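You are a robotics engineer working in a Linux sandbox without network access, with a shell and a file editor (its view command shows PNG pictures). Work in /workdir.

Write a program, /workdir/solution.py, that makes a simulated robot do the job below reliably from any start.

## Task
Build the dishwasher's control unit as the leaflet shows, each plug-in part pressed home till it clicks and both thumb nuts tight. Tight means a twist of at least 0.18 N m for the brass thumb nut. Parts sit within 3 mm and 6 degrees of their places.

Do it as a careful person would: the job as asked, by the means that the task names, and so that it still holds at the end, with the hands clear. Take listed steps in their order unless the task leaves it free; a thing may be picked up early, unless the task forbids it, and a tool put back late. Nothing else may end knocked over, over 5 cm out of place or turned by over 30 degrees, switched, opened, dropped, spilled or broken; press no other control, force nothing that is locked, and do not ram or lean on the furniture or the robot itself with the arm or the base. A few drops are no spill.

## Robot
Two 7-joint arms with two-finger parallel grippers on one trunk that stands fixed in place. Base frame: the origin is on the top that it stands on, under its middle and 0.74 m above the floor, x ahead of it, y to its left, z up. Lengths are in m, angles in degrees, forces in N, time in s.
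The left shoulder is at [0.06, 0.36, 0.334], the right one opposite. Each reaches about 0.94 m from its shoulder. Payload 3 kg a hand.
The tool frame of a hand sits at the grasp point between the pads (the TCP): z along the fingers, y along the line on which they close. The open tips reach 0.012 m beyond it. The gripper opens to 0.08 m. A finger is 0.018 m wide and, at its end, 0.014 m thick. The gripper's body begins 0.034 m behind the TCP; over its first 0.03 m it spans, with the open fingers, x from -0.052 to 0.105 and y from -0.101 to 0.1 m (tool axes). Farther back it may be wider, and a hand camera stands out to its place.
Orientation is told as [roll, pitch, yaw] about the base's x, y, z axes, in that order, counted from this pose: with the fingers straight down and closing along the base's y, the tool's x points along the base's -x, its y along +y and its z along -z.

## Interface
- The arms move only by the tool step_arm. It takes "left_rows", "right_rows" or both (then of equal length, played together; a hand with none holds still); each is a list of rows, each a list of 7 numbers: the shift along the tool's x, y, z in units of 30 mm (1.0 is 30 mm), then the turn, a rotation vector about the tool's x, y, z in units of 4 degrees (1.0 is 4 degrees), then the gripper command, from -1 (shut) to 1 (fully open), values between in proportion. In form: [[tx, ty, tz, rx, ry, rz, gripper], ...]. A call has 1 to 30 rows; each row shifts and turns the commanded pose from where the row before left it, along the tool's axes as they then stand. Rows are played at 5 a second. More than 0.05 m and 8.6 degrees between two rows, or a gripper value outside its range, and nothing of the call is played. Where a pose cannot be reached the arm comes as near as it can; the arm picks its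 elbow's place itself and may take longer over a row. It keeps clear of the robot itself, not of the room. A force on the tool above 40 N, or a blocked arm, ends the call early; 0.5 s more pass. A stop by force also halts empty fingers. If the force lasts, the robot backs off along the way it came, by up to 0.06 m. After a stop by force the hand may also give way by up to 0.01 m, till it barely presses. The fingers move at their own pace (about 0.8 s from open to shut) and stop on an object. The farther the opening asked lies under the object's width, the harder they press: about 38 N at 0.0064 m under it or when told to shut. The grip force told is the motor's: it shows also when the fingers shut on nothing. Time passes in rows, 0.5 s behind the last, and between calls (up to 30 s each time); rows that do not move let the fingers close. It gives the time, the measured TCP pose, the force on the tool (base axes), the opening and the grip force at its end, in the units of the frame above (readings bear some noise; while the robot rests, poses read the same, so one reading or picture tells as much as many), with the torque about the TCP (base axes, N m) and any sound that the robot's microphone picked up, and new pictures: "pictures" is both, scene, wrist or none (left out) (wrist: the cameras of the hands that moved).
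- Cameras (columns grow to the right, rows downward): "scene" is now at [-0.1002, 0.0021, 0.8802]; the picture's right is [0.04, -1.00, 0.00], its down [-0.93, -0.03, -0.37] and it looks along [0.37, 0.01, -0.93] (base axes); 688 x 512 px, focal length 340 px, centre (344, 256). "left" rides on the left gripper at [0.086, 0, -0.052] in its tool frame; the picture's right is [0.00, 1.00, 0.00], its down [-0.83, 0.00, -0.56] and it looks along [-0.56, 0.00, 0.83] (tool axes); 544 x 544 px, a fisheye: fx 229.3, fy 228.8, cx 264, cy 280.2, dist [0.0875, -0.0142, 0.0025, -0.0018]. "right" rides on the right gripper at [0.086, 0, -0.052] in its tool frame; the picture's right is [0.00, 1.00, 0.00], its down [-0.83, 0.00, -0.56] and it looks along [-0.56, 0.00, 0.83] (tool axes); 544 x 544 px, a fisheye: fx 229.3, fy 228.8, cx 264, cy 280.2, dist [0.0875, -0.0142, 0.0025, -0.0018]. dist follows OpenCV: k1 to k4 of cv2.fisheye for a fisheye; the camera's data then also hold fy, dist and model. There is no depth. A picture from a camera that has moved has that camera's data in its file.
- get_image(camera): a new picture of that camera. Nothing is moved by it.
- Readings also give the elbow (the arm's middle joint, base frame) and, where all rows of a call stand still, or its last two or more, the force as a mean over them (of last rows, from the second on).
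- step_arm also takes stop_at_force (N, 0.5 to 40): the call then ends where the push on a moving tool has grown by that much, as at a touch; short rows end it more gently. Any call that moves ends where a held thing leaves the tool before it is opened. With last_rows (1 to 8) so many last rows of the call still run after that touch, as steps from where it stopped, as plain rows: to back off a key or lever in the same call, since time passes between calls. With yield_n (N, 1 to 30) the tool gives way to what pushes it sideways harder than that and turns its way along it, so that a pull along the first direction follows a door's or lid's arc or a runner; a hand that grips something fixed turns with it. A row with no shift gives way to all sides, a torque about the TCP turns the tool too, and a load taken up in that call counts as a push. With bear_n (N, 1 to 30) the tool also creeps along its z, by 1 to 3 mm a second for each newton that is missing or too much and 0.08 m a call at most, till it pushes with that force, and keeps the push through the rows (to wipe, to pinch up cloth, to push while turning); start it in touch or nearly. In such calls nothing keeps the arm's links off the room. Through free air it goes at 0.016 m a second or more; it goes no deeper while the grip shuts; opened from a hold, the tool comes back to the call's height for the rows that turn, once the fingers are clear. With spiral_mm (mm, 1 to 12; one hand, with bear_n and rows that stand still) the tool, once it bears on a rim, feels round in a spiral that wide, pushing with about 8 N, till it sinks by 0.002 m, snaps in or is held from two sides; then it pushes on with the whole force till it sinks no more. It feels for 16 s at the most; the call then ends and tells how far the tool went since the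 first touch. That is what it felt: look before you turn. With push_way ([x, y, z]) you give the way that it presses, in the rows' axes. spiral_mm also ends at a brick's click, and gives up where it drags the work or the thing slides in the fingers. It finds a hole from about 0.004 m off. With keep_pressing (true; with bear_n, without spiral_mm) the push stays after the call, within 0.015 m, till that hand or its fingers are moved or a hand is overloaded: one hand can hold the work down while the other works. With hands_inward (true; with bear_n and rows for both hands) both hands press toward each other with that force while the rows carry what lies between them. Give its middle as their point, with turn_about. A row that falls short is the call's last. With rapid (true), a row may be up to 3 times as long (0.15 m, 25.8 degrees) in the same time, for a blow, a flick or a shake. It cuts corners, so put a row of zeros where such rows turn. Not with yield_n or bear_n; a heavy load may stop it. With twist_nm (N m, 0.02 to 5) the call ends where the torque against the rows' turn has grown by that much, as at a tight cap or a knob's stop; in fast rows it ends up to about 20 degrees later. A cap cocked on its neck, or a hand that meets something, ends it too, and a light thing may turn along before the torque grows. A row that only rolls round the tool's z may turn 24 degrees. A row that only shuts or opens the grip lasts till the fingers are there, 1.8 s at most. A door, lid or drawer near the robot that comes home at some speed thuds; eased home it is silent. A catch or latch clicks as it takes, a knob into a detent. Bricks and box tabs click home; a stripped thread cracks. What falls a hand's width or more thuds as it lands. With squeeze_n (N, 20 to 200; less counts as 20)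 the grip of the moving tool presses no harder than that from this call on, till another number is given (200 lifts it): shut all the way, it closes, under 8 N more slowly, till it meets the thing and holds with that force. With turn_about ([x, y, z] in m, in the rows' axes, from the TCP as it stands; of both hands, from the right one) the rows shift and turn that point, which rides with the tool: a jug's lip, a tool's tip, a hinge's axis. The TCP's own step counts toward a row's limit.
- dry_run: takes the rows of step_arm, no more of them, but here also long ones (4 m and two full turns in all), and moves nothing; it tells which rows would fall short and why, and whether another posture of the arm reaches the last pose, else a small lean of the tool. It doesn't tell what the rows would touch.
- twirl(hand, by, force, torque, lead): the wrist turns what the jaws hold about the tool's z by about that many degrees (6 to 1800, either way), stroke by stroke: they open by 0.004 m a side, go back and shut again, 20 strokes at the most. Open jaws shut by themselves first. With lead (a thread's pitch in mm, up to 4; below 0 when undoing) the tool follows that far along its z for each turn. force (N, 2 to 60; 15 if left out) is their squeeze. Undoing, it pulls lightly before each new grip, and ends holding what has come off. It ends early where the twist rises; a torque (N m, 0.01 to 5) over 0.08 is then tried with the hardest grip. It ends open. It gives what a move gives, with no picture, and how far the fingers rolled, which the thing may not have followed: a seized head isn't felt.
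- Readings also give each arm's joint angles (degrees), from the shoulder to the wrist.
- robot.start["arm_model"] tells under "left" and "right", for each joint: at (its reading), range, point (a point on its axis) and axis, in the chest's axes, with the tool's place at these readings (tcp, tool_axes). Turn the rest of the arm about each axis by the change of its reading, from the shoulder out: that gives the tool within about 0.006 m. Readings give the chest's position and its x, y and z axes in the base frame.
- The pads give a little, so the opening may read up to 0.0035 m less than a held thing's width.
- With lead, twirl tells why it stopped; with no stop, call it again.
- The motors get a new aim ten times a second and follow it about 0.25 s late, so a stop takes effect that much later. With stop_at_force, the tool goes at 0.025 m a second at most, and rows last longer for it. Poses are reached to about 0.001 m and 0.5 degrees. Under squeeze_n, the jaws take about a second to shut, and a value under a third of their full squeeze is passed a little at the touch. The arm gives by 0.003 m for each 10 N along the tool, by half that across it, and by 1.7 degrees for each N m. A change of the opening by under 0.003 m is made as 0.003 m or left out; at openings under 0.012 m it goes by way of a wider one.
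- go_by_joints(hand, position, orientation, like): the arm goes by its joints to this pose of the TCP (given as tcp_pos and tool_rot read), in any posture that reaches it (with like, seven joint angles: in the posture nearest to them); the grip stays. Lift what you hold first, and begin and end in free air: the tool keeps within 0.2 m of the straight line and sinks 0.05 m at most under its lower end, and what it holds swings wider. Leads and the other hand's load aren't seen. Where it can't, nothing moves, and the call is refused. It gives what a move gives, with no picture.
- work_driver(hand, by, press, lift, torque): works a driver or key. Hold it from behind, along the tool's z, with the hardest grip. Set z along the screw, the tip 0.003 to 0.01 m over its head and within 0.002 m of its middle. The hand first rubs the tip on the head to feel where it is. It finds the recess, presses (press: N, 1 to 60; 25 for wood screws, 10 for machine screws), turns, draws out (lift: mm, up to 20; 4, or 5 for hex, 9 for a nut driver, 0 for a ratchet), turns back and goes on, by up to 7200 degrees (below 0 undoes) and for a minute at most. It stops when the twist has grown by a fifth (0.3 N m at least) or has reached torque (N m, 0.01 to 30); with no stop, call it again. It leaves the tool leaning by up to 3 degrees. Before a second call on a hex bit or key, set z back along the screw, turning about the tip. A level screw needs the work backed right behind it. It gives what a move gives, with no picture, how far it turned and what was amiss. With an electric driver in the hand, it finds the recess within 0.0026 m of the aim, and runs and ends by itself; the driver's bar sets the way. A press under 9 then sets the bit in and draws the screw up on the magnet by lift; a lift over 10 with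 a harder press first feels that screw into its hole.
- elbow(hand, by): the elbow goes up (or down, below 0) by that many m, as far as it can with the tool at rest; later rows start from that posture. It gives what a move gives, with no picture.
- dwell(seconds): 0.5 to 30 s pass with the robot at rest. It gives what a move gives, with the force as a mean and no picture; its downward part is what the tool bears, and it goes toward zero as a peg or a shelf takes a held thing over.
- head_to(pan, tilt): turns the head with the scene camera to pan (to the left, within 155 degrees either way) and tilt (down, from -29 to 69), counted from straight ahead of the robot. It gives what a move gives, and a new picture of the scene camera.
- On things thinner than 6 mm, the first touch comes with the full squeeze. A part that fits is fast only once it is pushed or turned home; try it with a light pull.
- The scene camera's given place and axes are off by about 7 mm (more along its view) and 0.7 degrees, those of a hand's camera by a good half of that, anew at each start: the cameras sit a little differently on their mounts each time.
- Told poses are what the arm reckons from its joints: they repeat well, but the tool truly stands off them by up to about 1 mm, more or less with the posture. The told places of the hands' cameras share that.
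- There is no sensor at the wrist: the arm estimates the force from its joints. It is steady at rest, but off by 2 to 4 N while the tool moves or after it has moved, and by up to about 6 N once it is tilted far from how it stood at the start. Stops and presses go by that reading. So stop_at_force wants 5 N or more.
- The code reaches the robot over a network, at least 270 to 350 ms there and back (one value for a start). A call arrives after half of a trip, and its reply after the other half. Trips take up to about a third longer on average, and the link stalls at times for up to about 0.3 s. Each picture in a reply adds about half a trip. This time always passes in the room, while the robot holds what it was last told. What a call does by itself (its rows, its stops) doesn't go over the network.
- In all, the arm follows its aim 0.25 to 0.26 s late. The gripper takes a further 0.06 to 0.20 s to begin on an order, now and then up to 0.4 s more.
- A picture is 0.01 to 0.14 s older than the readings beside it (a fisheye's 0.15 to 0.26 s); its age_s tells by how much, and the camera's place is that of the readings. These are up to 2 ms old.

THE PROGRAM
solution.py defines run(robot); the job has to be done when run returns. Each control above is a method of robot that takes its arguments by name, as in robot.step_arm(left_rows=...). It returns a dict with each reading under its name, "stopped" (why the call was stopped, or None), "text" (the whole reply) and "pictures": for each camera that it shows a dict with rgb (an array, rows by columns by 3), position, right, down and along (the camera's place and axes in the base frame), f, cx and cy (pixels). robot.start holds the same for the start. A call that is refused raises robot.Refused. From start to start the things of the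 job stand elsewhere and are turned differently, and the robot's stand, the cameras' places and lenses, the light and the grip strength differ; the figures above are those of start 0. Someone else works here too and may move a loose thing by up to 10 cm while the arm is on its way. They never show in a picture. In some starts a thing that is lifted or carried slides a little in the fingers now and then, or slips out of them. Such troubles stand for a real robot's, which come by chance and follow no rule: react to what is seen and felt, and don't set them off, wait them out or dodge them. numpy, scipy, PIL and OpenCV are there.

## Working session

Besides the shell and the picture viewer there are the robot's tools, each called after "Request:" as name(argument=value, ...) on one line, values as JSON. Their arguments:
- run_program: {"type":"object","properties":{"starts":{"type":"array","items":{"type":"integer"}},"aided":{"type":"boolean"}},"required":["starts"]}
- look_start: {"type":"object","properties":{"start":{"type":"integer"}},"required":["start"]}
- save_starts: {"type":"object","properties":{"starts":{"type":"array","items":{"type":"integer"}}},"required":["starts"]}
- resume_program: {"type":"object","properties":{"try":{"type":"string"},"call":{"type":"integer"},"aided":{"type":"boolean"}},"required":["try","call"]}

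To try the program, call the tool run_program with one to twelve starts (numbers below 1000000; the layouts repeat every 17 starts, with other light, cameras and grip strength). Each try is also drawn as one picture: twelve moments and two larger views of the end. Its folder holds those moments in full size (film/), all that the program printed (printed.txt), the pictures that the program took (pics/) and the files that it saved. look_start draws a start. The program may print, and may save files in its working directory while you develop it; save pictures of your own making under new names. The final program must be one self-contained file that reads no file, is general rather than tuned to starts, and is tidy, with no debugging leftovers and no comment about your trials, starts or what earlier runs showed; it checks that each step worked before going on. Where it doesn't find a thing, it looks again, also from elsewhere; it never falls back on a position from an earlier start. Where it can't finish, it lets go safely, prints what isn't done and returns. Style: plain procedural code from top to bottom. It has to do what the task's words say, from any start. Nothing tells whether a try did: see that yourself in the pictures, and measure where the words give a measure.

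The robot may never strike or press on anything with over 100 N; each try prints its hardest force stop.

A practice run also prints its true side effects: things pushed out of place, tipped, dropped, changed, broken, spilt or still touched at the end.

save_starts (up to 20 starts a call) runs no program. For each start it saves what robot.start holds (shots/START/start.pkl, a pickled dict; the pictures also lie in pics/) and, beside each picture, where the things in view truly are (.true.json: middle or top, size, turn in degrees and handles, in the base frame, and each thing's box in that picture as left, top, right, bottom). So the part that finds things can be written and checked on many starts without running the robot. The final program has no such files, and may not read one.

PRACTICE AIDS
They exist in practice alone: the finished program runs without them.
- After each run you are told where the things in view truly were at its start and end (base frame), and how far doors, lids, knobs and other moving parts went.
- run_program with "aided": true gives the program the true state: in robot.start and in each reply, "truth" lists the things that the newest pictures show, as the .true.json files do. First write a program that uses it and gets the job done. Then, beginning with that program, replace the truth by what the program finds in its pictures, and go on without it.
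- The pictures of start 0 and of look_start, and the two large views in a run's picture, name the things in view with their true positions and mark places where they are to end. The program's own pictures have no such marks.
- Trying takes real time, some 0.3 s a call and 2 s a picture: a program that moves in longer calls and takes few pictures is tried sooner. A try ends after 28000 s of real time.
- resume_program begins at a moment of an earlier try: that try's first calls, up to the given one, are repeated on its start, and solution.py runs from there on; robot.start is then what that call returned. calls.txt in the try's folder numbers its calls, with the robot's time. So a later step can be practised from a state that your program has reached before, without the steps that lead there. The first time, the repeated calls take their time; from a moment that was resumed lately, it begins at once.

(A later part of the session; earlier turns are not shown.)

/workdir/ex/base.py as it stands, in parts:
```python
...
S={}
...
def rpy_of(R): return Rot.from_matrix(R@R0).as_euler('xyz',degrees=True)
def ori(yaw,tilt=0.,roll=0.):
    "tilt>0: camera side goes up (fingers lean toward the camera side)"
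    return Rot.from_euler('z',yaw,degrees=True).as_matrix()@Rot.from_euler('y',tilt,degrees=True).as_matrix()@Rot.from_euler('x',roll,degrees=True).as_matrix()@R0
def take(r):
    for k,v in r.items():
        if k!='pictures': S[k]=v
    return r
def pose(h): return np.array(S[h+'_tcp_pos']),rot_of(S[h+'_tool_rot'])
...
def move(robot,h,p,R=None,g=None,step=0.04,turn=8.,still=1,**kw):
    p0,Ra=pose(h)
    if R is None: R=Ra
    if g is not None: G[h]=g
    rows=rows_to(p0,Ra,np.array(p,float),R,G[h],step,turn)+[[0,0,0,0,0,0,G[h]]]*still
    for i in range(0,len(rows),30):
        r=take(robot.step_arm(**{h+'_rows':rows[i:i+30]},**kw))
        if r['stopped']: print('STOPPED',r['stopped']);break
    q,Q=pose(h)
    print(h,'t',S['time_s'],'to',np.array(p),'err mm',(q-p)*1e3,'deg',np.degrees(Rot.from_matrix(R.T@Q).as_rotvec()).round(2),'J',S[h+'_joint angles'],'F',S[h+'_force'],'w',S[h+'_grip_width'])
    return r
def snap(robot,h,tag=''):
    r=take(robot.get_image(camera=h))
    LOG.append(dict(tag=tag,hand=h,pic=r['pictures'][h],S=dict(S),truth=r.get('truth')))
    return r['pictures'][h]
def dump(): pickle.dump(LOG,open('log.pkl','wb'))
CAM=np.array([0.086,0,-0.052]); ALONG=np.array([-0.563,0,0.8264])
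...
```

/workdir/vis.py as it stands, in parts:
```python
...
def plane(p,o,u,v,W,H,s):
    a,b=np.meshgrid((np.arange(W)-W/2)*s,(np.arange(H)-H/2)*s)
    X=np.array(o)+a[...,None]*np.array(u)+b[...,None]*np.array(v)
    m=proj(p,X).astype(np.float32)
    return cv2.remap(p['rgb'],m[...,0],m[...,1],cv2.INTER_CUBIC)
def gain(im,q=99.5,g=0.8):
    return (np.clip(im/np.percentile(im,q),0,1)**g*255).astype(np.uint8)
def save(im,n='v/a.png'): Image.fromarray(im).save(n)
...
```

View /workdir/v/a.png

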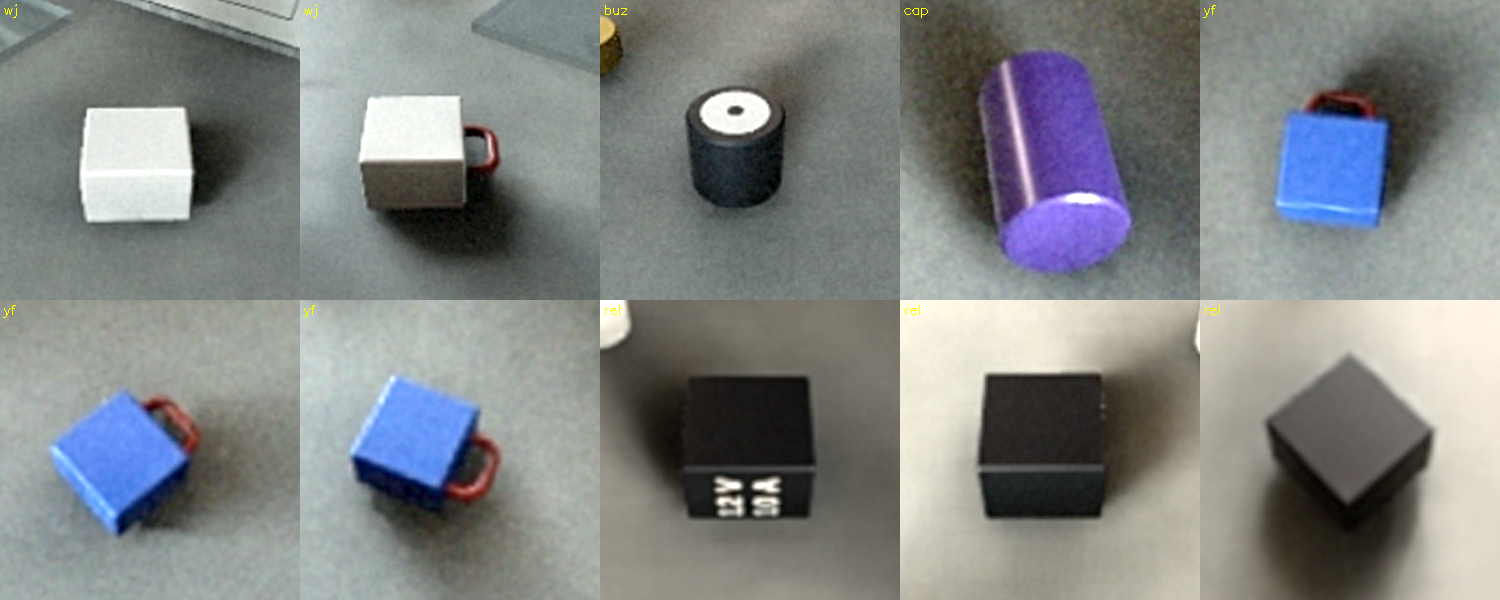

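```bash
cd /workdir; cat > ex/kin.py <<'E'
SHOULDER = {'left': np.array([0.06, 0.36, 0.334]), 'right': np.array([0.06, -0.36, 0.334])}
SIGN = {'left': np.array([-1, 1, -1, 1, -1, 1, -1.]), 'right': np.ones(7)}
LOW = np.array([-164, -99, -164, 6, -164, -33, -209.])
HIGH = np.array([164, 99, 164, 174, 164, 179, 119.])
UPPER = np.array([0.0825, 0, 0.316]); FORE = np.array([-0.0825, 0, 0.384]); WRIST = np.array([-0.088, 0, 0.207])
def turn(axis, angle):
    a = np.radians(np.asarray(angle, float)); i, j = (axis + 1) % 3, (axis + 2) % 3
    m = np.zeros(a.shape + (3, 3))
    m[..., axis, axis] = 1; m[..., i, i] = m[..., j, j] = np.cos(a); m[..., j, i] = np.sin(a); m[..., i, j] = -np.sin(a)
    return m
def frames(hand, joints):
    q = np.asarray(joints, float) * SIGN[hand]
    R = [turn(2, q[..., 0])]
    for i in range(1, 7): R.append(R[-1] @ turn(1 if i % 2 else 2, q[..., i]))
    s = np.broadcast_to(SHOULDER[hand], q.shape[:-1] + (3,))
    e = s + R[2] @ UPPER; w = e + R[3] @ FORE; t = w + R[5] @ WRIST
    return R, [s, s, e, e, w, w, t]
def postures(hand, p, R, step=3.):
    q7 = np.tile(np.arange(LOW[6] + 4, HIGH[6] - 3, step) * SIGN[hand][6], 4)
    n = len(q7) // 4
    wrist_side, shoulder_side = np.repeat([1, -1, 1, -1], n), np.repeat([1, 1, -1, -1], n)
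    R6 = R @ turn(2, -q7)
    v = SHOULDER[hand] - (p - R6 @ WRIST)
    c = ((v * v).sum(1) - UPPER @ UPPER - FORE @ FORE) / (2 * np.linalg.norm(UPPER) * np.linalg.norm(FORE))
    q4 = np.degrees(np.arccos(np.clip(c, -1, 1)) + np.arctan2(UPPER[0], UPPER[2]) - np.arctan2(FORE[0], FORE[2]))
    v4 = -(turn(1, -q4) @ UPPER + FORE); v6 = np.einsum('nji,nj->ni', R6, v)
    k = v4[:, 2] / np.hypot(v6[:, 0], v6[:, 2])
    q6 = np.degrees(np.arctan2(-v6[:, 0], v6[:, 2]) + wrist_side * np.arccos(np.clip(k, -1, 1)))
    v5 = np.einsum('nij,nj->ni', turn(1, q6), v6)
    q5 = np.degrees(np.arctan2(v4[:, 1], v4[:, 0]) - np.arctan2(v5[:, 1], v5[:, 0]))
    R3 = R6 @ turn(1, -q6) @ turn(2, -q5) @ turn(1, -q4)
    q2 = shoulder_side * np.degrees(np.arccos(np.clip(R3[:, 2, 2], -1, 1)))
    q1 = np.degrees(np.arctan2(shoulder_side * R3[:, 1, 2], shoulder_side * R3[:, 0, 2]))
    q3 = np.degrees(np.arctan2(shoulder_side * R3[:, 2, 1], -shoulder_side * R3[:, 2, 0]))
    q = np.stack([q1, q2, q3, q4, q5, q6, q7], 1) * SIGN[hand]
    mid = (LOW + HIGH) / 2
    q = (q - mid + 180) % 360 - 180 + mid
    return q[(abs(c) < 1) & (abs(k) < 1) & ((q > LOW + 3) & (q < HIGH - 3)).all(1)]
def pcost(q):
    m = np.minimum(q - LOW, HIGH - q)
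    return (np.clip(25 - m, 0, None) ** 2).sum(-1) / 100 + (q[..., 2] / 45) ** 2 + (q[..., 4] / 60) ** 2
def go(robot,h,p,R):
    p=np.array(p,float);q=postures(h,p,R)
    if not len(q): print('no ik',h,p,rpy_of(R));return False
    q=q[np.argmin(pcost(q))];q0=np.array(S[h+'_joint angles']);t0=S['time_s']
    try: r=take(robot.go_by_joints(hand=h,position=[float(x) for x in p],orientation=[float(x) for x in rpy_of(R)],like=[float(x) for x in q]))
    except robot.Refused as e: print('REFUSED',h,p,rpy_of(R),q,e);return False
    a,A=pose(h)
    print(h,'dt %.1f maxdq %.0f'%(S['time_s']-t0,abs(q-q0).max()),'err',((a-p)*1e3).round(1),np.degrees(Rot.from_matrix(R.T@A).as_rotvec()).round(1),'dq',(np.array(S[h+'_joint angles'])-q).round(1),q.round(),r['stopped'])
    return r
def view(robot,h,target,dist,yaw,elev,tag='',roll=0):
    R=ori(yaw,elev-55.73,roll)
    c=np.array(target)-dist*(R@ALONG)
    r=go(robot,h,c-R@CAM,R)
    if r: snap(robot,h,tag)
    return r
E
cat > ex/e3.py <<'E'
def run(robot):
    take(robot.start)
    T={t['name']:t for t in robot.start['truth']}
    B=np.array(T['control board chassis']['centre']);B[2]=0.01
    print(T['control board chassis'])
    r=go(robot,'left',[0.35,0.5,0.35],ori(0));print(r['text'][:300],r.keys())
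    h='right'
    go(robot,h,[0.42,-0.2,0.38],ori(0))
    for yaw in (0,50,100,150):
        view(robot,h,B,0.30,yaw,85,'far')
    for yaw in (150,100,50,0,-40):
        view(robot,h,B,0.21,yaw,80,'board')
    for yaw,dy in ((0,-0.07),(0,0.0),(0,0.07),(90,0.07),(90,-0.07),(150,-0.07),(150,0.07)):
        view(robot,h,B+[0,dy,0],0.18,yaw,65,'board')
    for yaw in (150,100,50,0):
        view(robot,h,B+[0,0,0.02],0.2,yaw,42,'low')
    go(robot,h,[0.35,-0.15,0.3],ori(90))
    for yaw,el,d in ((130,50,0.3),(160,45,0.3),(180,45,0.3),(150,30,0.3)):
        view(robot,h,[0,0,0.1],d,yaw,el,'mast')
    go(robot,h,[0.42,-0.35,0.35],ori(0))
    h='left'
    for yaw in (0,-50,-100,-150):
        view(robot,h,B,0.30,yaw,85,'far')
    for yaw in (-150,-100,-50,0,40):
        view(robot,h,B,0.21,yaw,80,'board')
    for yaw,dy in ((0,-0.07),(0,0.0),(0,0.07),(-90,0.07),(-90,-0.07),(-150,-0.07),(-150,0.07)):
        view(robot,h,B+[0,dy,0],0.18,yaw,65,'board')
    go(robot,h,[0.35,0.15,0.3],ori(-90))
    for yaw,el,d in ((-130,50,0.3),(-160,45,0.3),(-150,30,0.3)):
        view(robot,h,[0,0,0.1],d,yaw,el,'mast')
    for n,yaws in (('red fuse plug',(-66,-156,24)),('splash guard',(0,-60))):
        for y in yaws: view(robot,h,T[n]['centre'],0.19,y,50,n)
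    go(robot,h,[0.40,0.12,0.3],ori(0))
    go(robot,'right',[0.40,-0.2,0.3],ori(90,-40))
    for yaw in (0,-45,-90,-135,-180):
        go(robot,'left',[0.40,0.12,0.3],ori(yaw))
        view(robot,'right',[0.40,0.12,0.36],0.3,90,5,'hand')
    dump()
E
cat ex/base.py ex/kin.py ex/e3.py > solution.py; python3 - <<'E'
exec(open('/workdir/solution.py').read())
for h,q in (('left',[-9.1, -21.3, 0.8, 145.0, 0.3, 56.2, -8.6]),('right',[26.9, 28.6, 4.0, 83.0, -2.1, 68.5, 31.2])):
    R,P=frames(h,q);print(P[6],P[2],rpy_of(R[6]))
    Q=postures(h,P[6],R[6]);print(len(Q),Q[np.argmin(pcost(Q))],abs(frames(h,Q)[1][6]-P[6]).max(),abs(frames(h,Q)[0][6]-R[6]).max())
E
```

```text
[0.4713 0.4199 0.3071] [0.0227 0.3529 0.6584] [ 0.0553 -0.0914 -0.079 ]
67 [ -4.342  -21.3438  -3.785  144.9949  -1.7071  56.2201  -7.    ] 3.3306690738754696e-16 7.6739829768524e-16
[ 0.6651 -0.0103  0.3008] [ 0.2567 -0.2537  0.572 ] [-0.049   0.0039 -0.0159]
33 [32.9663 28.5933 -3.7468 83.0013  1.8827 68.4951 29.    ] 6.661338147750939e-16 9.70455812064619e-16
```

Request:
run_program(starts=[0,8], aided=true)

```text
start 0: the program ran to its end; ended at 170 s after 118 calls; force stops 0; side effects: none; picture: runs/005_start0/film.png
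truly, at the start (base frame, m): control board chassis middle [0.304, 0.108, 0.042], turned -93.0 degrees; spacer post middle [0.233, 0.462, 0.026], turned -50.0 degrees; spacer post middle [0.414, 0.467, 0.026], turned 55.0 degrees; splash guard middle [0.459, 0.089, 0.012], turned -90.0 degrees; small relay middle [0.346, 0.47, 0.01], turned -43.0 degrees; small relay middle [0.435, 0.3, 0.01], turned -18.0 degrees; small relay middle [0.381, 0.317, 0.01], turned -95.0 degrees; heater relay middle [0.137, 0.166, 0.016], turned -84.0 degrees; red fuse plug middle [0.162, 0.078, 0.007], turned 114.0 degrees; yellow fuse plug middle [0.05, -0.093, 0.007], turned -110.0 degrees; white jumper middle [0.449, -0.114, 0.008], turned 35.0 degrees; blue jumper middle [0.14, -0.128, 0.008], turned 18.0 degrees; program module middle [0.248, 0.351, 0.008], turned -178.0 degrees; capacitor can middle [0.258, -0.343, 0.014], turned 131.0 degrees; round buzzer middle [0.279, -0.228, 0.01], turned 9.0 degrees; brass thumb nut middle [0.167, -0.057, 0.007], turned -56.0 degrees
truly, at the end (base frame, m): control board chassis middle [0.304, 0.108, 0.042], turned -93.0 degrees; spacer post middle [0.233, 0.462, 0.026], turned -50.0 degrees; spacer post middle [0.414, 0.467, 0.026], turned 55.0 degrees; splash guard middle [0.459, 0.089, 0.012], turned -90.0 degrees; small relay middle [0.346, 0.47, 0.01], turned -43.0 degrees; small relay middle [0.435, 0.3, 0.01], turned -18.0 degrees; small relay middle [0.381, 0.317, 0.01], turned -95.0 degrees; heater relay middle [0.137, 0.166, 0.016], turned -84.0 degrees; red fuse plug middle [0.162, 0.078, 0.007], turned 114.0 degrees; yellow fuse plug middle [0.05, -0.093, 0.007], turned -110.0 degrees; white jumper middle [0.449, -0.114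, 0.008], turned 35.0 degrees; blue jumper middle [0.14, -0.128, 0.008], turned 18.0 degrees; program module middle [0.248, 0.351, 0.008], turned -178.0 degrees; capacitor can middle [0.258, -0.343, 0.014], turned 131.0 degrees; round buzzer middle [0.279, -0.228, 0.01], turned 9.0 degrees; brass thumb nut middle [0.167, -0.057, 0.007], turned -56.0 degrees
  0.1 -0.1] dq [-1.6 -0.3  1.8 -0.1  1.1  0.7 -0.6] [  44.  -43.   19.  170.   45.   61. -118.] None
left dt 3.7 maxdq 94 err [-0.1  0.3  0. ] [-0.1  0.  -0.2] dq [-0.2  0.3  0.5  0.2 -0.9 -0.2  1.3] [   4.   11.   79.  156.  141.  -20. -127.] None
left dt 3.7 maxdq 93 err [-0.1  0.4  0.2] [-0.2  0.   0.1] dq [-1.6 -0.7  2.2  0.   2.   0.4 -1.4] [  21.  -15.   53.  171.   46.   25. -127.] None
left dt 6.5 maxdq 208 err [ 0.   0.4 -0.1] [-0.2  0.   0. ] dq [-0.   0.1 -0.2 -0.  -0.3  0.1  0.2] [ 22. -20.  69. 171.  36.  23.  80.] None
left dt 3.7 maxdq 75 err [-0.2 -0.1 -0.4] [ 0.1  0.1 -0.1] dq [-4.   0.1  3.8 -0.  -1.2  0.1  0.9] [ 43.   8.  -6. 149.  -8.  19.  44.] None
left dt 3.4 maxdq 79 err [ 0.3 -0.1  0.1] [ 0.3 -0.1  0. ] dq [-1.5  0.   1.5 -0.1  0.4  0.1 -0.4] [ 29.   8.   4. 150.   7.  18. -34.] None
left dt 3.1 maxdq 69 err [0.  0.3 0.2] [ 0.2 -0.  -0.2] dq [ 0.4 -0.1 -0.5  0.  -0.1 -0.   0.2] [ 35. -21.   1. 145.   0.  55.  35.] None
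right dt 3.6 maxdq 111 err [ 0.2  0.  -0.4] [0.2 0.  0.2] dq [-0.7  0.   0.7  0.1  0.5  0.  -0.1] [  13.  -31.   -2.  159.   49.   55. -109.] None
left dt 1.1 maxdq 1 err [-0.3  0.2 -0.1] [ 0.2  0.1 -0.1] dq [ 0.4 -0.1 -0.5  0.   0.  -0.   0.1] [ 35. -21.   1. 145.   0.  55.  35.] None
right dt 2.0 maxdq 35 err [0.  0.3 0.5] [0.2 0.1 0.1] dq [-0.3  0.   0.4 -0.   0.  -0.1  0.2] [ 48. -36. -19. 149.  47.  46. -88.] None
left dt 2.7 maxdq 45 err [-0.1  0.5 -0.2] [ 0.2  0.1 -0.1] dq [ 0.   0.  -0.1 -0.1  0.2  0.2 -0.1] [ 35. -21.   1. 145.   0.  55. -10.] None
right dt 1.1 maxdq 0 err [0.1 0.  0.3] [0.3 0.  0.1] dq [-0.4  0.   0.4  0.1  0.1 -0.1  0.1] [ 48. -36. -19. 149.  47.  46. -88.] None
left dt 2.6 maxdq 45 err [-0.2  0.2  0. ] [-0.1 -0.   0.1] dq [ 0.1  0.  -0.1  0.  -0.2 -0.   0. ] [ 35. -21.   1. 145.   0.  55. -55.] None
right dt 1.1 maxdq 0 err [0.1 0.  0.2] [0.3 0.  0.1] dq [-0.4  0.   0.4  0.1  0.1 -0.1  0.1] [ 48. -36. -19. 149.  47.  46. -88.] None
left dt 2.7 maxdq 45 err [-0.3  0.1 -0.2] [-0.   0.1  0.2] dq [ 0.3  0.  -0.3  0.  -0.3 -0.   0. ] [  35.  -21.    1.  145.    0.   55. -100.] None
right dt 1.0 maxdq 0 err [0.1 0.  0.2] [0.3 0.  0.1] dq [-0.4  0.   0.4  0.1  0.1 -0.1  0.1] [ 48. -36. -19. 149.  47.  46. -88.] None
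left dt 2.6 maxdq 45 err [-0.4  0.1 -0.5] [-0.   0.1  0.1] dq [ 0.8 -0.1 -0.7  0.1 -0.4 -0.2  0.2] [  35.  -21.    1.  145.    0.   55. -145.] None
right dt 1.1 maxdq 0 err [0.1 0.  0.2] [0.3 0.  0.1] dq [-0.4  0.   0.4  0.1  0.1 -0.1  0.1] [ 48. -36. -19. 149.  47.  46. -88.] None

start 8: the program ran to its end; ended at 156 s after 116 calls; force stops 0; side effects: none; picture: runs/005_start8/film.png
truly, at the start (base frame, m): control board chassis middle [0.308, -0.044, 0.042], turned -88.0 degrees; spacer post middle [0.125, 0.097, 0.026], turned -134.0 degrees; spacer post middle [0.473, 0.219, 0.026], turned 120.0 degrees; splash guard middle [0.465, -0.02, 0.012], turned -89.0 degrees; small relay middle [0.42, 0.325, 0.01], turned 79.0 degrees; small relay middle [0.264, 0.363, 0.01], turned 48.0 degrees; small relay middle [0.242, 0.251, 0.01], turned 168.0 degrees; heater relay middle [0.222, 0.138, 0.016], turned 68.0 degrees; red fuse plug middle [0.19, -0.247, 0.007], turned 90.0 degrees; yellow fuse plug middle [0.435, -0.341, 0.007], turned -20.0 degrees; white jumper middle [0.374, -0.29, 0.008], turned 25.0 degrees; blue jumper middle [0.172, -0.119, 0.008], turned 157.0 degrees; program module middle [0.325, 0.214, 0.008], turned -53.0 degrees; capacitor can middle [0.081, -0.218, 0.014], turned 78.0 degrees; round buzzer middle [0.166, -0.33, 0.01], turned 161.0 degrees; brass thumb nut middle [0.316, -0.275, 0.007], turned 57.0 degrees
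truly, at the end (base frame, m): control board chassis middle [0.308, -0.044, 0.042], turned -88.0 degrees; spacer post middle [0.125, 0.097, 0.026], turned -134.0 degrees; spacer post middle [0.473, 0.219, 0.026], turned 120.0 degrees; splash guard middle [0.465, -0.02, 0.012], turned -89.0 degrees; small relay middle [0.42, 0.325, 0.01], turned 79.0 degrees; small relay middle [0.264, 0.363, 0.01], turned 48.0 degrees; small relay middle [0.242, 0.251, 0.01], turned 168.0 degrees; heater relay middle [0.222, 0.138, 0.016], turned 68.0 degrees; red fuse plug middle [0.19, -0.247, 0.007], turned 90.0 degrees; yellow fuse plug middle [0.435, -0.341, 0.007], turned -20.0 degrees; white jumper middle [0.374, -0.29, 0.008], turned 25.0 degrees; blue jumper middle [0.172, -0.119, 0.008], turned 157.0 degrees; program module middle [0.325, 0.214, 0.008], turned -53.0 degrees; capacitor can middle [0.081, -0.218, 0.014], turned 78.0 degrees; round buzzer middle [0.166, -0.33, 0.01], turned 161.0 degrees; brass thumb nut middle [0.316, -0.275, 0.007], turned 57.0 degrees
1.1] [  44.  -43.   19.  170.   45.   61. -118.] None
REFUSED left [ 0.1772 -0.2184  0.1094] [  0.    -5.73 -66.  ] [ 80.3287  24.6776  -1.6446 122.9054  -1.3011  26.8452  14.    ] it found no way there; nothing moved
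left dt 3.7 maxdq 72 err [-0.2 -0.6  0. ] [ 0.1  0.  -0. ] dq [-3.2  0.2  3.3 -0.1 -2.7  0.1  1.8] [ 72.  29.   2. 113.   7.  37. -88.] None
REFUSED left [ 0.1614 -0.2598  0.1094] [-0.   -5.73 24.  ] [106.1237  34.8063 -25.9274 108.1819  13.4215  42.418   98.    ] it found no way there; nothing moved
left dt 4.9 maxdq 139 err [ 0.1 -0.1 -0.1] [ 0.2 -0.1 -0.1] dq [-0.3  0.   0.3  0.2  0.  -0.3  0. ] [ 48.  17.  -3. 134.  -8.  25.  53.] None
left dt 3.2 maxdq 75 err [0.2 0.4 0.3] [ 0.1 -0.2  0.2] dq [-1.1 -0.1  1.1  0.1 -0.3 -0.1 -0.1] [ 42.  16.  -0. 136.   5.  22. -22.] None
left dt 2.7 maxdq 57 err [ 0.1  0.  -0.2] [0.2 0.  0.1] dq [ 2.2 -0.1 -2.2  0.1 -0.8 -0.1  0.5] [ 35. -21.   1. 145.   0.  55.  35.] None
right dt 3.6 maxdq 111 err [-0.2  0.2  0.2] [-0.   0.1  0.1] dq [-0.3  0.   0.3 -0.1 -0.   0.1  0.1] [  13.  -31.   -2.  159.   49.   55. -109.] None
left dt 1.0 maxdq 2 err [ 0.2  0.1 -0.2] [0.1 0.  0.2] dq [-0.3  0.   0.2  0.   0.2 -0.  -0.4] [ 35. -21.   1. 145.   0.  55.  35.] None
right dt 2.0 maxdq 35 err [-0.4 -0.1 -0.1] [ 0.1  0.1 -0. ] dq [-0.5  0.   0.5 -0.   0.1  0.1  0. ] [ 48. -36. -19. 149.  47.  46. -88.] None
left dt 2.4 maxdq 45 err [-0.1 -0.1 -0.4] [0.2 0.1 0.1] dq [-0.4  0.   0.3  0.   0.3  0.1 -0.3] [ 35. -21.   1. 145.   0.  55. -10.] None
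right dt 1.0 maxdq 1 err [-0.4  0.  -0.1] [ 0.1  0.1 -0. ] dq [-0.6  0.   0.5  0.1  0.2  0.1 -0.1] [ 48. -36. -19. 149.  47.  46. -88.] None
left dt 2.4 maxdq 45 err [-0.2 -0.2 -0.6] [0.2 0.  0. ] dq [ 0.   0.1 -0.  -0.1  0.1  0.2 -0.1] [ 35. -21.   1. 145.   0.  55. -55.] None
right dt 1.0 maxdq 1 err [-0.4  0.  -0.1] [ 0.1  0.1 -0. ] dq [-0.6  0.   0.5  0.1  0.2  0.1 -0.1] [ 48. -36. -19. 149.  47.  46. -88.] None
left dt 2.5 maxdq 45 err [-0.3 -0.4 -0.2] [0.2 0.  0. ] dq [ 0.3  0.1 -0.2 -0.1 -0.2  0.3  0.3] [  35.  -21.    1.  145.    0.   55. -100.] None
right dt 1.0 maxdq 1 err [-0.5  0.  -0.1] [ 0.1  0.1 -0. ] dq [-0.6  0.   0.5  0.1  0.2  0.1 -0.1] [ 48. -36. -19. 149.  47.  46. -88.] None
left dt 2.4 maxdq 45 err [ 0.2 -0.3 -0.5] [ 0.2  0.1 -0. ] dq [ 0.4  0.1 -0.4  0.  -0.4 -0.   0.4] [  35.  -21.    1.  145.    0.   55. -145.] None
right dt 1.0 maxdq 1 err [-0.5  0.  -0.1] [ 0.1  0.1 -0. ] dq [-0.6  0.   0.5  0.1  0.2  0.1 -0.1] [ 48. -36. -19. 149.  47.  46. -88.] None
```

```bash
cd /workdir; ls -d runs/*; cut -c1-200 runs/005*/printed.txt | head -80
```

```text
runs/002_start16
runs/003_start0
runs/004_start0
runs/005_start0
runs/005_start8
{'name': 'control board chassis', 'centre': [0.304, 0.108, 0.042], 'size': [0.284, 0.17, 0.084], 'yaw': -93.0, 'tilt': 0, 'foot_top_z': [0.0, 0.084]}
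left dt 1.7 maxdq 21 err [-0.3 -0.1 -0.1] [ 0.  -0.1  0. ] dq [ 0.1 -0.1 -0.   0.1 -0.1 -0.1  0.1] [-24. -43.  -1. 154.  -1.  68. -25.] None
time_s: 1.7
left_tcp_pos: [0.3497, 0.4999, 0.3499]
left_tool_rot: [0.0, -0.1, 0.0]
left_force: [1.0, -0.9, 0.7]
left_wrist_torque: [0.15, -0.01, -0.01]
left_grip_width: 0.08
left_grip_force: 0.1
left_joint angles: [-24.4, -42.7, -1.2, 154.4, -0.9, 68.2, -24.9]
left_elbow: [-0.0809, 0.298, 0.6219]
ri dict_keys(['stopped', 'text', 'time_s', 'left_tcp_pos', 'left_tool_rot', 'left_force', 'left_wrist_torque', 'left_grip_width', 'left_grip_force', 'left_joint angles', 'left_elbow', 'right_tcp_pos',
right dt 2.6 maxdq 58 err [-0.1  0.1 -0.1] [ 0.1 -0.3 -0.2] dq [ 0.6 -0.2 -0.4  0.2 -0.5 -0.2  0.2] [ 22. -29.   2. 141.   1.  69.  23.] None
right dt 2.5 maxdq 45 err [-0.4  0.3 -0.1] [-0.1 -0.3 -0.3] dq [-2.  -0.   2.3  0.2 -0.7 -0.5  0.3] [ 51.  16.   2. 114.  24.  71.  41.] None
right dt 2.3 maxdq 33 err [ 0.1 -0.2  0.1] [ 0.   0.  -0.1] dq [-0.4  0.   0.4 -0.  -0.2  0.1  0. ] [62. 25. -2. 99.  6. 86.  8.] None
right dt 2.3 maxdq 33 err [0.1 0.1 0.3] [-0.2 -0.3 -0.1] dq [-0.2 -0.1  0.1  0.1  0.2 -0.1 -0.2] [ 69.  21.   0. 104. -15.  80. -25.] None
right dt 2.3 maxdq 30 err [-0.7 -0.2  0.2] [ 0.2 -0.2 -0.3] dq [ 1.5 -0.2 -1.6  0.2  0.3 -0.3 -0.5] [ 66.   9.   7. 124. -35.  59. -55.] None
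right dt 1.8 maxdq 14 err [-0.1 -0.1 -0.2] [ 0.   0.3 -0.1] dq [-2.3  0.   2.5 -0.2 -1.3  0.5  0.9] [ 77.  18.  -7. 127. -32.  44. -55.] None
right dt 2.3 maxdq 29 err [-0.3  0.5 -0.4] [-0.1  0.1  0.3] dq [ 1.7  0.3 -1.8 -0.2  0.9  0.1 -0.3] [ 71.  26.  -4. 111. -12.  64. -25.] None
right dt 2.4 maxdq 33 err [-0.1  0.2 -0.1] [-0.3  0.   0.1] dq [-1.3  0.1  1.3 -0.  -0.3  0.   0.4] [ 61.  28.  -0. 107.   5.  69.   8.] None
right dt 2.4 maxdq 33 err [-0.1  0.2  0.1] [-0.1 -0.2  0.2] dq [-0.7  0.   0.8  0.2 -0.4 -0.4  0.4] [ 48.  22.   8. 119.  21.  55.  41.] None
right dt 2.1 maxdq 21 err [-0.3 -0.1  0.1] [-0.3  0.  -0.2] dq [-0.4 -0.1  0.4  0.2  0.2 -0.4 -0.3] [ 54.  15.   2. 132.  41.  38.  62.] None
right dt 2.3 maxdq 30 err [-0.4  0.2 -0.2] [ 0.   0.  -0.2] dq [-1.1  0.   1.1 -0.  -0.4 -0.   0.2] [ 49.  13.   7. 140.  11.  33.  47.] None
right dt 1.9 maxdq 12 err [-0.3  0.3 -0.3] [ 0.1  0.1 -0. ] dq [-1.3  0.1  1.3 -0.1 -0.7  0.1  0.6] [ 61.  20.   0. 128.  13.  37.  50.] None
right dt 2.0 maxdq 13 err [ 0.4 -0.3 -0.5] [ 0.2  0.1 -0. ] dq [ 1.1  0.1 -1.2 -0.2  0.8  0.4 -0.6] [ 61.  28.   3. 115.  10.  42.  56.] None
right dt 3.3 maxdq 77 err [0.1 0.4 0.4] [ 0.   0.1 -0. ] dq [-1.9  0.   2.  -0.3 -1.3  0.3  0.9] [ 71.  29.  -5. 111.  -2.  48. -22.] None
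right dt 2.3 maxdq 27 err [ 0.4 -0.4 -0.4] [-0.   0.   0.1] dq [ 0.6  0.  -0.6 -0.   0.2 -0.  -0.1] [ 63.  13.  -4. 138.  -6.  37. -25.] None
right dt 2.7 maxdq 48 err [-0.1 -0.  -0.1] [ 0.  -0.1 -0.1] dq [-4.6  0.1  4.4 -0.1 -1.6  0.3  1.1] [ 63.  11.  -3. 143. -20.  27. -73.] None
right dt 2.3 maxdq 26 err [-0.2  0.2 -0.6] [-0.   0.   0.1] dq [-2.5  0.1  2.5 -0.1 -1.9  0.2  1.4] [ 71.  27.  -4. 117. -12.  38. -73.] None
right dt 2.5 maxdq 40 err [ 0.  -0.4 -0.1] [ 0.3  0.  -0.2] dq [-3.8  0.   3.7  0.3 -1.4 -0.8  0.8] [  47.   16.    7.  130.   20.   37. -112.] None
right dt 2.5 maxdq 44 err [-0.5 -0.1  0.1] [ 0.1  0.  -0. ] dq [-2.5 -0.   2.4  0.2 -1.1 -0.3  0.9] [ 56.   8.   3. 145.  29.  18. -67.] None
right dt 3.7 maxdq 92 err [ 0.1  0.3 -0.5] [ 0.1 -0.2  0.2] dq [ 3.2  0.2 -3.1  0.   0.4 -0.3  0. ] [ 68.   7.  -6. 150. -14.  10.  26.] None
right dt 3.1 maxdq 66 err [-0.4  0.1  0.2] [-0.1 -0.1 -0.1] dq [ 2.  -0.1 -1.9  0.1  0.6 -0.3 -0.5] [ 75.  12.  -6. 139. -26.  27.  92.] None
right dt 5.0 maxdq 146 err [ 0.2 -0.1 -0.4] [ 0.1  0.1 -0. ] dq [-0.2  0.1  0.2  0.  -0.  -0.1  0. ] [ 34. -32.   2. 155.   1.  57. -55.] None
right dt 2.2 maxdq 37 err [-0.1  0.1 -0.2] [ 0.3 -0.1  0.2] dq [ 0.4 -0.1 -0.1  0.1 -0.3 -0.3  0.6] [ 71. -54.  17. 169.  20.  61. -58.] None
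right dt 2.3 maxdq 37 err [-0.4  0.2 -0.6] [-0.1  0.   0.2] dq [ 0.2  0.1 -0.1 -0.  -0.1 -0.1  0.3] [ 72. -38.   5. 163.  16.  55. -94.] None
right dt 2.0 maxdq 15 err [-0.  -0.2 -0.5] [ 0.  -0.1 -0.3] dq [-0.7  0.   0.7  0.   0.5 -0.1 -0.7] [  81.  -27.   -4.  154.   10.   56. -109.] None
right dt 2.5 maxdq 36 err [ 0.3 -0.2  0.1] [-0.1 -0.2 -0.3] dq [-1.8 -0.1  1.6 -0.3  1.   1.1 -1.2] [  44.  -43.   19.  170.   45.   61. -118.] None
right dt 4.4 maxdq 121 err [ 0.3  0.  -0.2] [ 0.1  0.1 -0.1] dq [-0.3  0.1  0.3 -0.1  0.2  0.1 -0.3] [  2. -35.  -1. 149.  -0.  66.   2.] None
left dt 2.8 maxdq 63 err [-0.4 -0.6 -0. ] [-0.2 -0.1 -0.1] dq [-2.8 -0.   3.   0.   0.3  0.   0. ] [ 39.  -7.  -3. 143.  17.  70.  26.] None
left dt 2.7 maxdq 39 err [0.  0.3 0.7] [ 0.  -0.1  0.2] dq [-7.9  0.1  7.8  0.1  0.3 -0.  -0.5] [ 75.  -3. -28. 137.  -3.  75.  -1.] None
left dt 2.5 maxdq 30 err [ 0.1  0.1 -0.3] [ 0.1 -0.1  0.3] dq [-0.7  0.   0.6  0.   0.2 -0.1 -0.4] [ 51.  -9.   6. 145. -20.  67. -31.] None
left dt 2.3 maxdq 30 err [ 0.3 -0.3  0.6] [-0.1  0.2  0.3] dq [-1.2 -0.1  1.3  0.1  0.3 -0.3 -0.5] [ 60. -24.   1. 162. -40.  49. -61.] None
left dt 2.0 maxdq 17 err [-0.2 -0.3  0.3] [ 0.  -0.2 -0.1] dq [ 1.6  0.  -1.5 -0.   0.   0.2  0. ] [ 51.  -8.   3. 163. -49.  32. -52.] None
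left dt 3.9 maxdq 88 err [-0.   0.4 -0.4] [0.1 0.  0.1] dq [-19.   -0.5  18.8  -0.   -0.7   0.2   0.4] [141.   1. -86. 151. -22.  49. -28.] None
left dt 4.3 maxdq 91 err [-0.5 -0.4  0.2] [-0.3  0.  -0.3] dq [ 3.8 -0.1 -3.6  0.   0.1  0.   0.3] [ 31.   4.  16. 144.  -3.  56.  -1.] None
left dt 2.3 maxdq 29 err [ 0.1 -0.2  0.2] [-0.1 -0.3 -0.1] dq [-24.8  -0.1  24.7   0.1  -0.8  -0.4   0.7] [ 55.   1. -16. 149.  20.  51.  23.] None
left dt 2.1 maxdq 21 err [ 0.2 -0.2  0.3] [-0.   0.  -0.2] dq [-2.9  0.1  2.9 -0.2  0.4  0.2  0. ] [ 49.  -5. -13. 159.  37.  39.  44.] None
left dt 2.1 maxdq 22 err [ 0.1  0.4 -0.2] [-0.1  0.1  0.2] dq [-5.9 -0.   5.7 -0.  -1.1  0.2  0.5] [ 58.   5.  -6. 151.  16.  30.  38.] None
left dt 2.1 maxdq 18 err [ 0.1 -0.1  0.1] [ 0.1  0.1 -0. ] dq [ 14.1  -0.  -14.4  -0.1  -0.7   0.1   0.4] [ 34.  -2.  11. 160.  14.  29.  32.] None
left dt 1.9 maxdq 9 err [-0.3  0.1  0.3] [0.1 0.1 0.1] dq [-1.2 -0.1  1.3 -0.   0.7  0.3 -0.6] [ 39.  -8.  -4. 168.  11.  28.  26.] None
left dt 3.1 maxdq 62 err [-0.3  0.2 -0.1] [-0.   0.   0.2] dq [ 2.8 -0.1 -3.2 -0.  -1.   0.1  0.5] [ 37.  -8.   1. 169. -17.  26. -37.] None
left dt 2.2 maxdq 21 err [-0.1  0.2 -0.5] [0.1 0.1 0.2] dq [-3.2  0.1  3.1 -0.  -0.5  0.1  0.3] [ 61.   5.  -7. 150.  -9.  32. -28.] None
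left dt 2.7 maxdq 45 err [0.1 0.2 0.1] [-0.1 -0.1  0.1] dq [-1.2 -0.   1.1  0.1 -0.2 -0.2  0. ] [ 45.   4.   8. 155. -26.  22. -73.] None
left dt 3.4 maxdq 64 err [ 0.1 -0.1 -0.1] [ 0.1  0.2 -0.2] dq [-2.8  0.8  3.5  0.2  1.5 -0.6 -0.6] [ 83. -14. -56. 170. -59.  23. -67.] None
left dt 3.0 maxdq 58 err [-0.4  0.1  0.4] [-0.2 -0.1 -0. ] dq [-0.  -0.2  0.   0.1 -0.  -0.2  0. ] [ 34. -32.   2. 155.   1.  57. -55.] None
left dt 2.1 maxdq 37 err [-0.4  0.1 -0.3] [-0.2  0.  -0.1] dq [ 0.6 -0.1 -0.3  0.1 -0.4 -0.3  0.5] [ 71. -54.  17. 169.  20.  61. -58.] None
left dt 2.4 maxdq 36 err [-0.2 -0.3  0.5] [ 0.1 -0.1  0. ] dq [ 0.   0.1 -0.  -0.1  0.1  0.1  0. ] [ 72. -38.   5. 163.  16.  55. -94.] None
left dt 2.4 maxdq 29 err [-0.2  0.1 -0.4] [ 0.1  0.1 -0.1] dq [-1.6 -0.3  1.8 -0.1  1.1  0.7 -0.6] [  44.  -43.   19.  170.   45.   61. -118.] None
left dt 3.7 maxdq 94 err [-0.1  0.3  0. ] [-0.1  0.  -0.2] dq [-0.2  0.3  0.5  0.2 -0.9 -0.2  1.3] [   4.   11.   79.  156.  141.  -20. -127.] None
left dt 3.7 maxdq 93 err [-0.1  0.4  0.2] [-0.2  0.   0.1] dq [-1.6 -0.7  2.2  0.   2.   0.4 -1.4] [  21.  -15.   53.  171.   46.   25. -127.] None
left dt 6.5 maxdq 208 err [ 0.   0.4 -0.1] [-0.2  0.   0. ] dq [-0.   0.1 -0.2 -0.  -0.3  0.1  0.2] [ 22. -20.  69. 171.  36.  23.  80.] None
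left dt 3.7 maxdq 75 err [-0.2 -0.1 -0.4] [ 0.1  0.1 -0.1] dq [-4.   0.1  3.8 -0.  -1.2  0.1  0.9] [ 43.   8.  -6. 149.  -8.  19.  44.] None
left dt 3.4 maxdq 79 err [ 0.3 -0.1  0.1] [ 0.3 -0.1  0. ] dq [-1.5  0.   1.5 -0.1  0.4  0.1 -0.4] [ 29.   8.   4. 150.   7.  18. -34.] None
left dt 3.1 maxdq 69 err [0.  0.3 0.2] [ 0.2 -0.  -0.2] dq [ 0.4 -0.1 -0.5  0.  -0.1 -0.   0.2] [ 35. -21.   1. 145.   0.  55.  35.] None
right dt 3.6 maxdq 111 err [ 0.2  0.  -0.4] [0.2 0.  0.2] dq [-0.7  0.   0.7  0.1  0.5  0.  -0.1] [  13.  -31.   -2.  159.   49.   55. -109.] None
left dt 1.1 maxdq 1 err [-0.3  0.2 -0.1] [ 0.2  0.1 -0.1] dq [ 0.4 -0.1 -0.5  0.   0.  -0.   0.1] [ 35. -21.   1. 145.   0.  55.  35.] None
right dt 2.0 maxdq 35 err [0.  0.3 0.5] [0.2 0.1 0.1] dq [-0.3  0.   0.4 -0.   0.  -0.1  0.2] [ 48. -36. -19. 149.  47.  46. -88.] None
left dt 2.7 maxdq 45 err [-0.1  0.5 -0.2] [ 0.2  0.1 -0.1] dq [ 0.   0.  -0.1 -0.1  0.2  0.2 -0.1] [ 35. -21.   1. 145.   0.  55. -10.] None
right dt 1.1 maxdq 0 err [0.1 0.  0.3] [0.3 0.  0.1] dq [-0.4  0.   0.4  0.1  0.1 -0.1  0.1] [ 48. -36. -19. 149.  47.  46. -88.] None
left dt 2.6 maxdq 45 err [-0.2  0.2  0. ] [-0.1 -0.   0.1] dq [ 0.1  0.  -0.1  0.  -0.2 -0.   0. ] [ 35. -21.   1. 145.   0.  55. -55.] None
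right dt 1.1 maxdq 0 err [0.1 0.  0.2] [0.3 0.  0.1] dq [-0.4  0.   0.4  0.1  0.1 -0.1  0.1] [ 48. -36. -19. 149.  47.  46. -88.] None
left dt 2.7 maxdq 45 err [-0.3  0.1 -0.2] [-0.   0.1  0.2] dq [ 0.3  0.  -0.3  0.  -0.3 -0.   0. ] [  35.  -21.    1.  145.    0.   55. -100.] None
right dt 1.0 maxdq 0 err [0.1 0.  0.2] [0.3 0.  0.1] dq [-0.4  0.   0.4  0.1  0.1 -0.1  0.1] [ 48. -36. -19. 149.  47.  46. -88.] None
left dt 2.6 maxdq 45 err [-0.4  0.1 -0.5] [-0.   0.1  0.1] dq [ 0.8 -0.1 -0.7  0.1 -0.4 -0.2  0.2] [  35.  -21.    1.  145.    0.   55. -145.] None
right dt 1.1 maxdq 0 err [0.1 0.  0.2] [0.3 0.  0.1] dq [-0.4  0.   0.4  0.1  0.1 -0.1  0.1] [ 48. -36. -19. 149.  47.  46. -88.] None
{'name': 'control board chassis', 'centre': [0.308, -0.044, 0.042], 'size': [0.284, 0.17, 0.084], 'yaw': -88.0, 'tilt': 0, 'foot_top_z': [0.0, 0.084]}
left dt 2.5 maxdq 51 err [-0.1  0.2 -0.4] [0.  0.  0.1] dq [-0.   0.  -0.   0.1  0.  -0.1 -0.2] [-24. -43.  -1. 154.  -1.  68. -25.] None
time_s: 2.5
left_tcp_pos: [0.3499, 0.5002, 0.3496]
```

```bash
cd /workdir; python3 - <<'E'
from vis import *
L=pickle.load(open('runs/005_start0/log.pkl','rb'))
print([(i,l['tag']) for i,l in enumerate(L)])
a=np.radians(-93);u=np.array([np.cos(a),np.sin(a),0]);v=np.array([-np.sin(a),np.cos(a),0])
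im=plane(L[7]['pic'],[0.304,0.108,0.008],u,-v,1600,1000,0.0002)
im=gain(im)
for k in range(-150,151,10):
    x=800+k*5;cv2.line(im,(x,0),(x,12 if k%50 else 25),(255,255,0),1)
for k in range(-90,91,10):
    y=500+k*5;cv2.line(im,(0,y),(12 if k%50 else 25,y),(255,255,0),1)
save(im)
E
```

```text
[(0, 'far'), (1, 'far'), (2, 'far'), (3, 'far'), (4, 'board'), (5, 'board'), (6, 'board'), (7, 'board'), (8, 'board'), (9, 'board'), (10, 'board'), (11, 'board'), (12, 'board'), (13, 'board'), (14, 'board'), (15, 'board'), (16, 'low'), (17, 'low'), (18, 'low'), (19, 'low'), (20, 'mast'), (21, 'mast'), (22, 'mast'), (23, 'mast'), (24, 'far'), (25, 'far'), (26, 'far'), (27, 'far'), (28, 'board'), (29, 'board'), (30, 'board'), (31, 'board'), (32, 'board'), (33, 'board'), (34, 'board'), (35, 'board'), (36, 'board'), (37, 'board'), (38, 'board'), (39, 'board'), (40, 'mast'), (41, 'mast'), (42, 'mast'), (43, 'red fuse plug'), (44, 'red fuse plug'), (45, 'red fuse plug'), (46, 'splash guard'), (47, 'splash guard'), (48, 'hand'), (49, 'hand'), (50, 'hand'), (51, 'hand'), (52, 'hand')]
```

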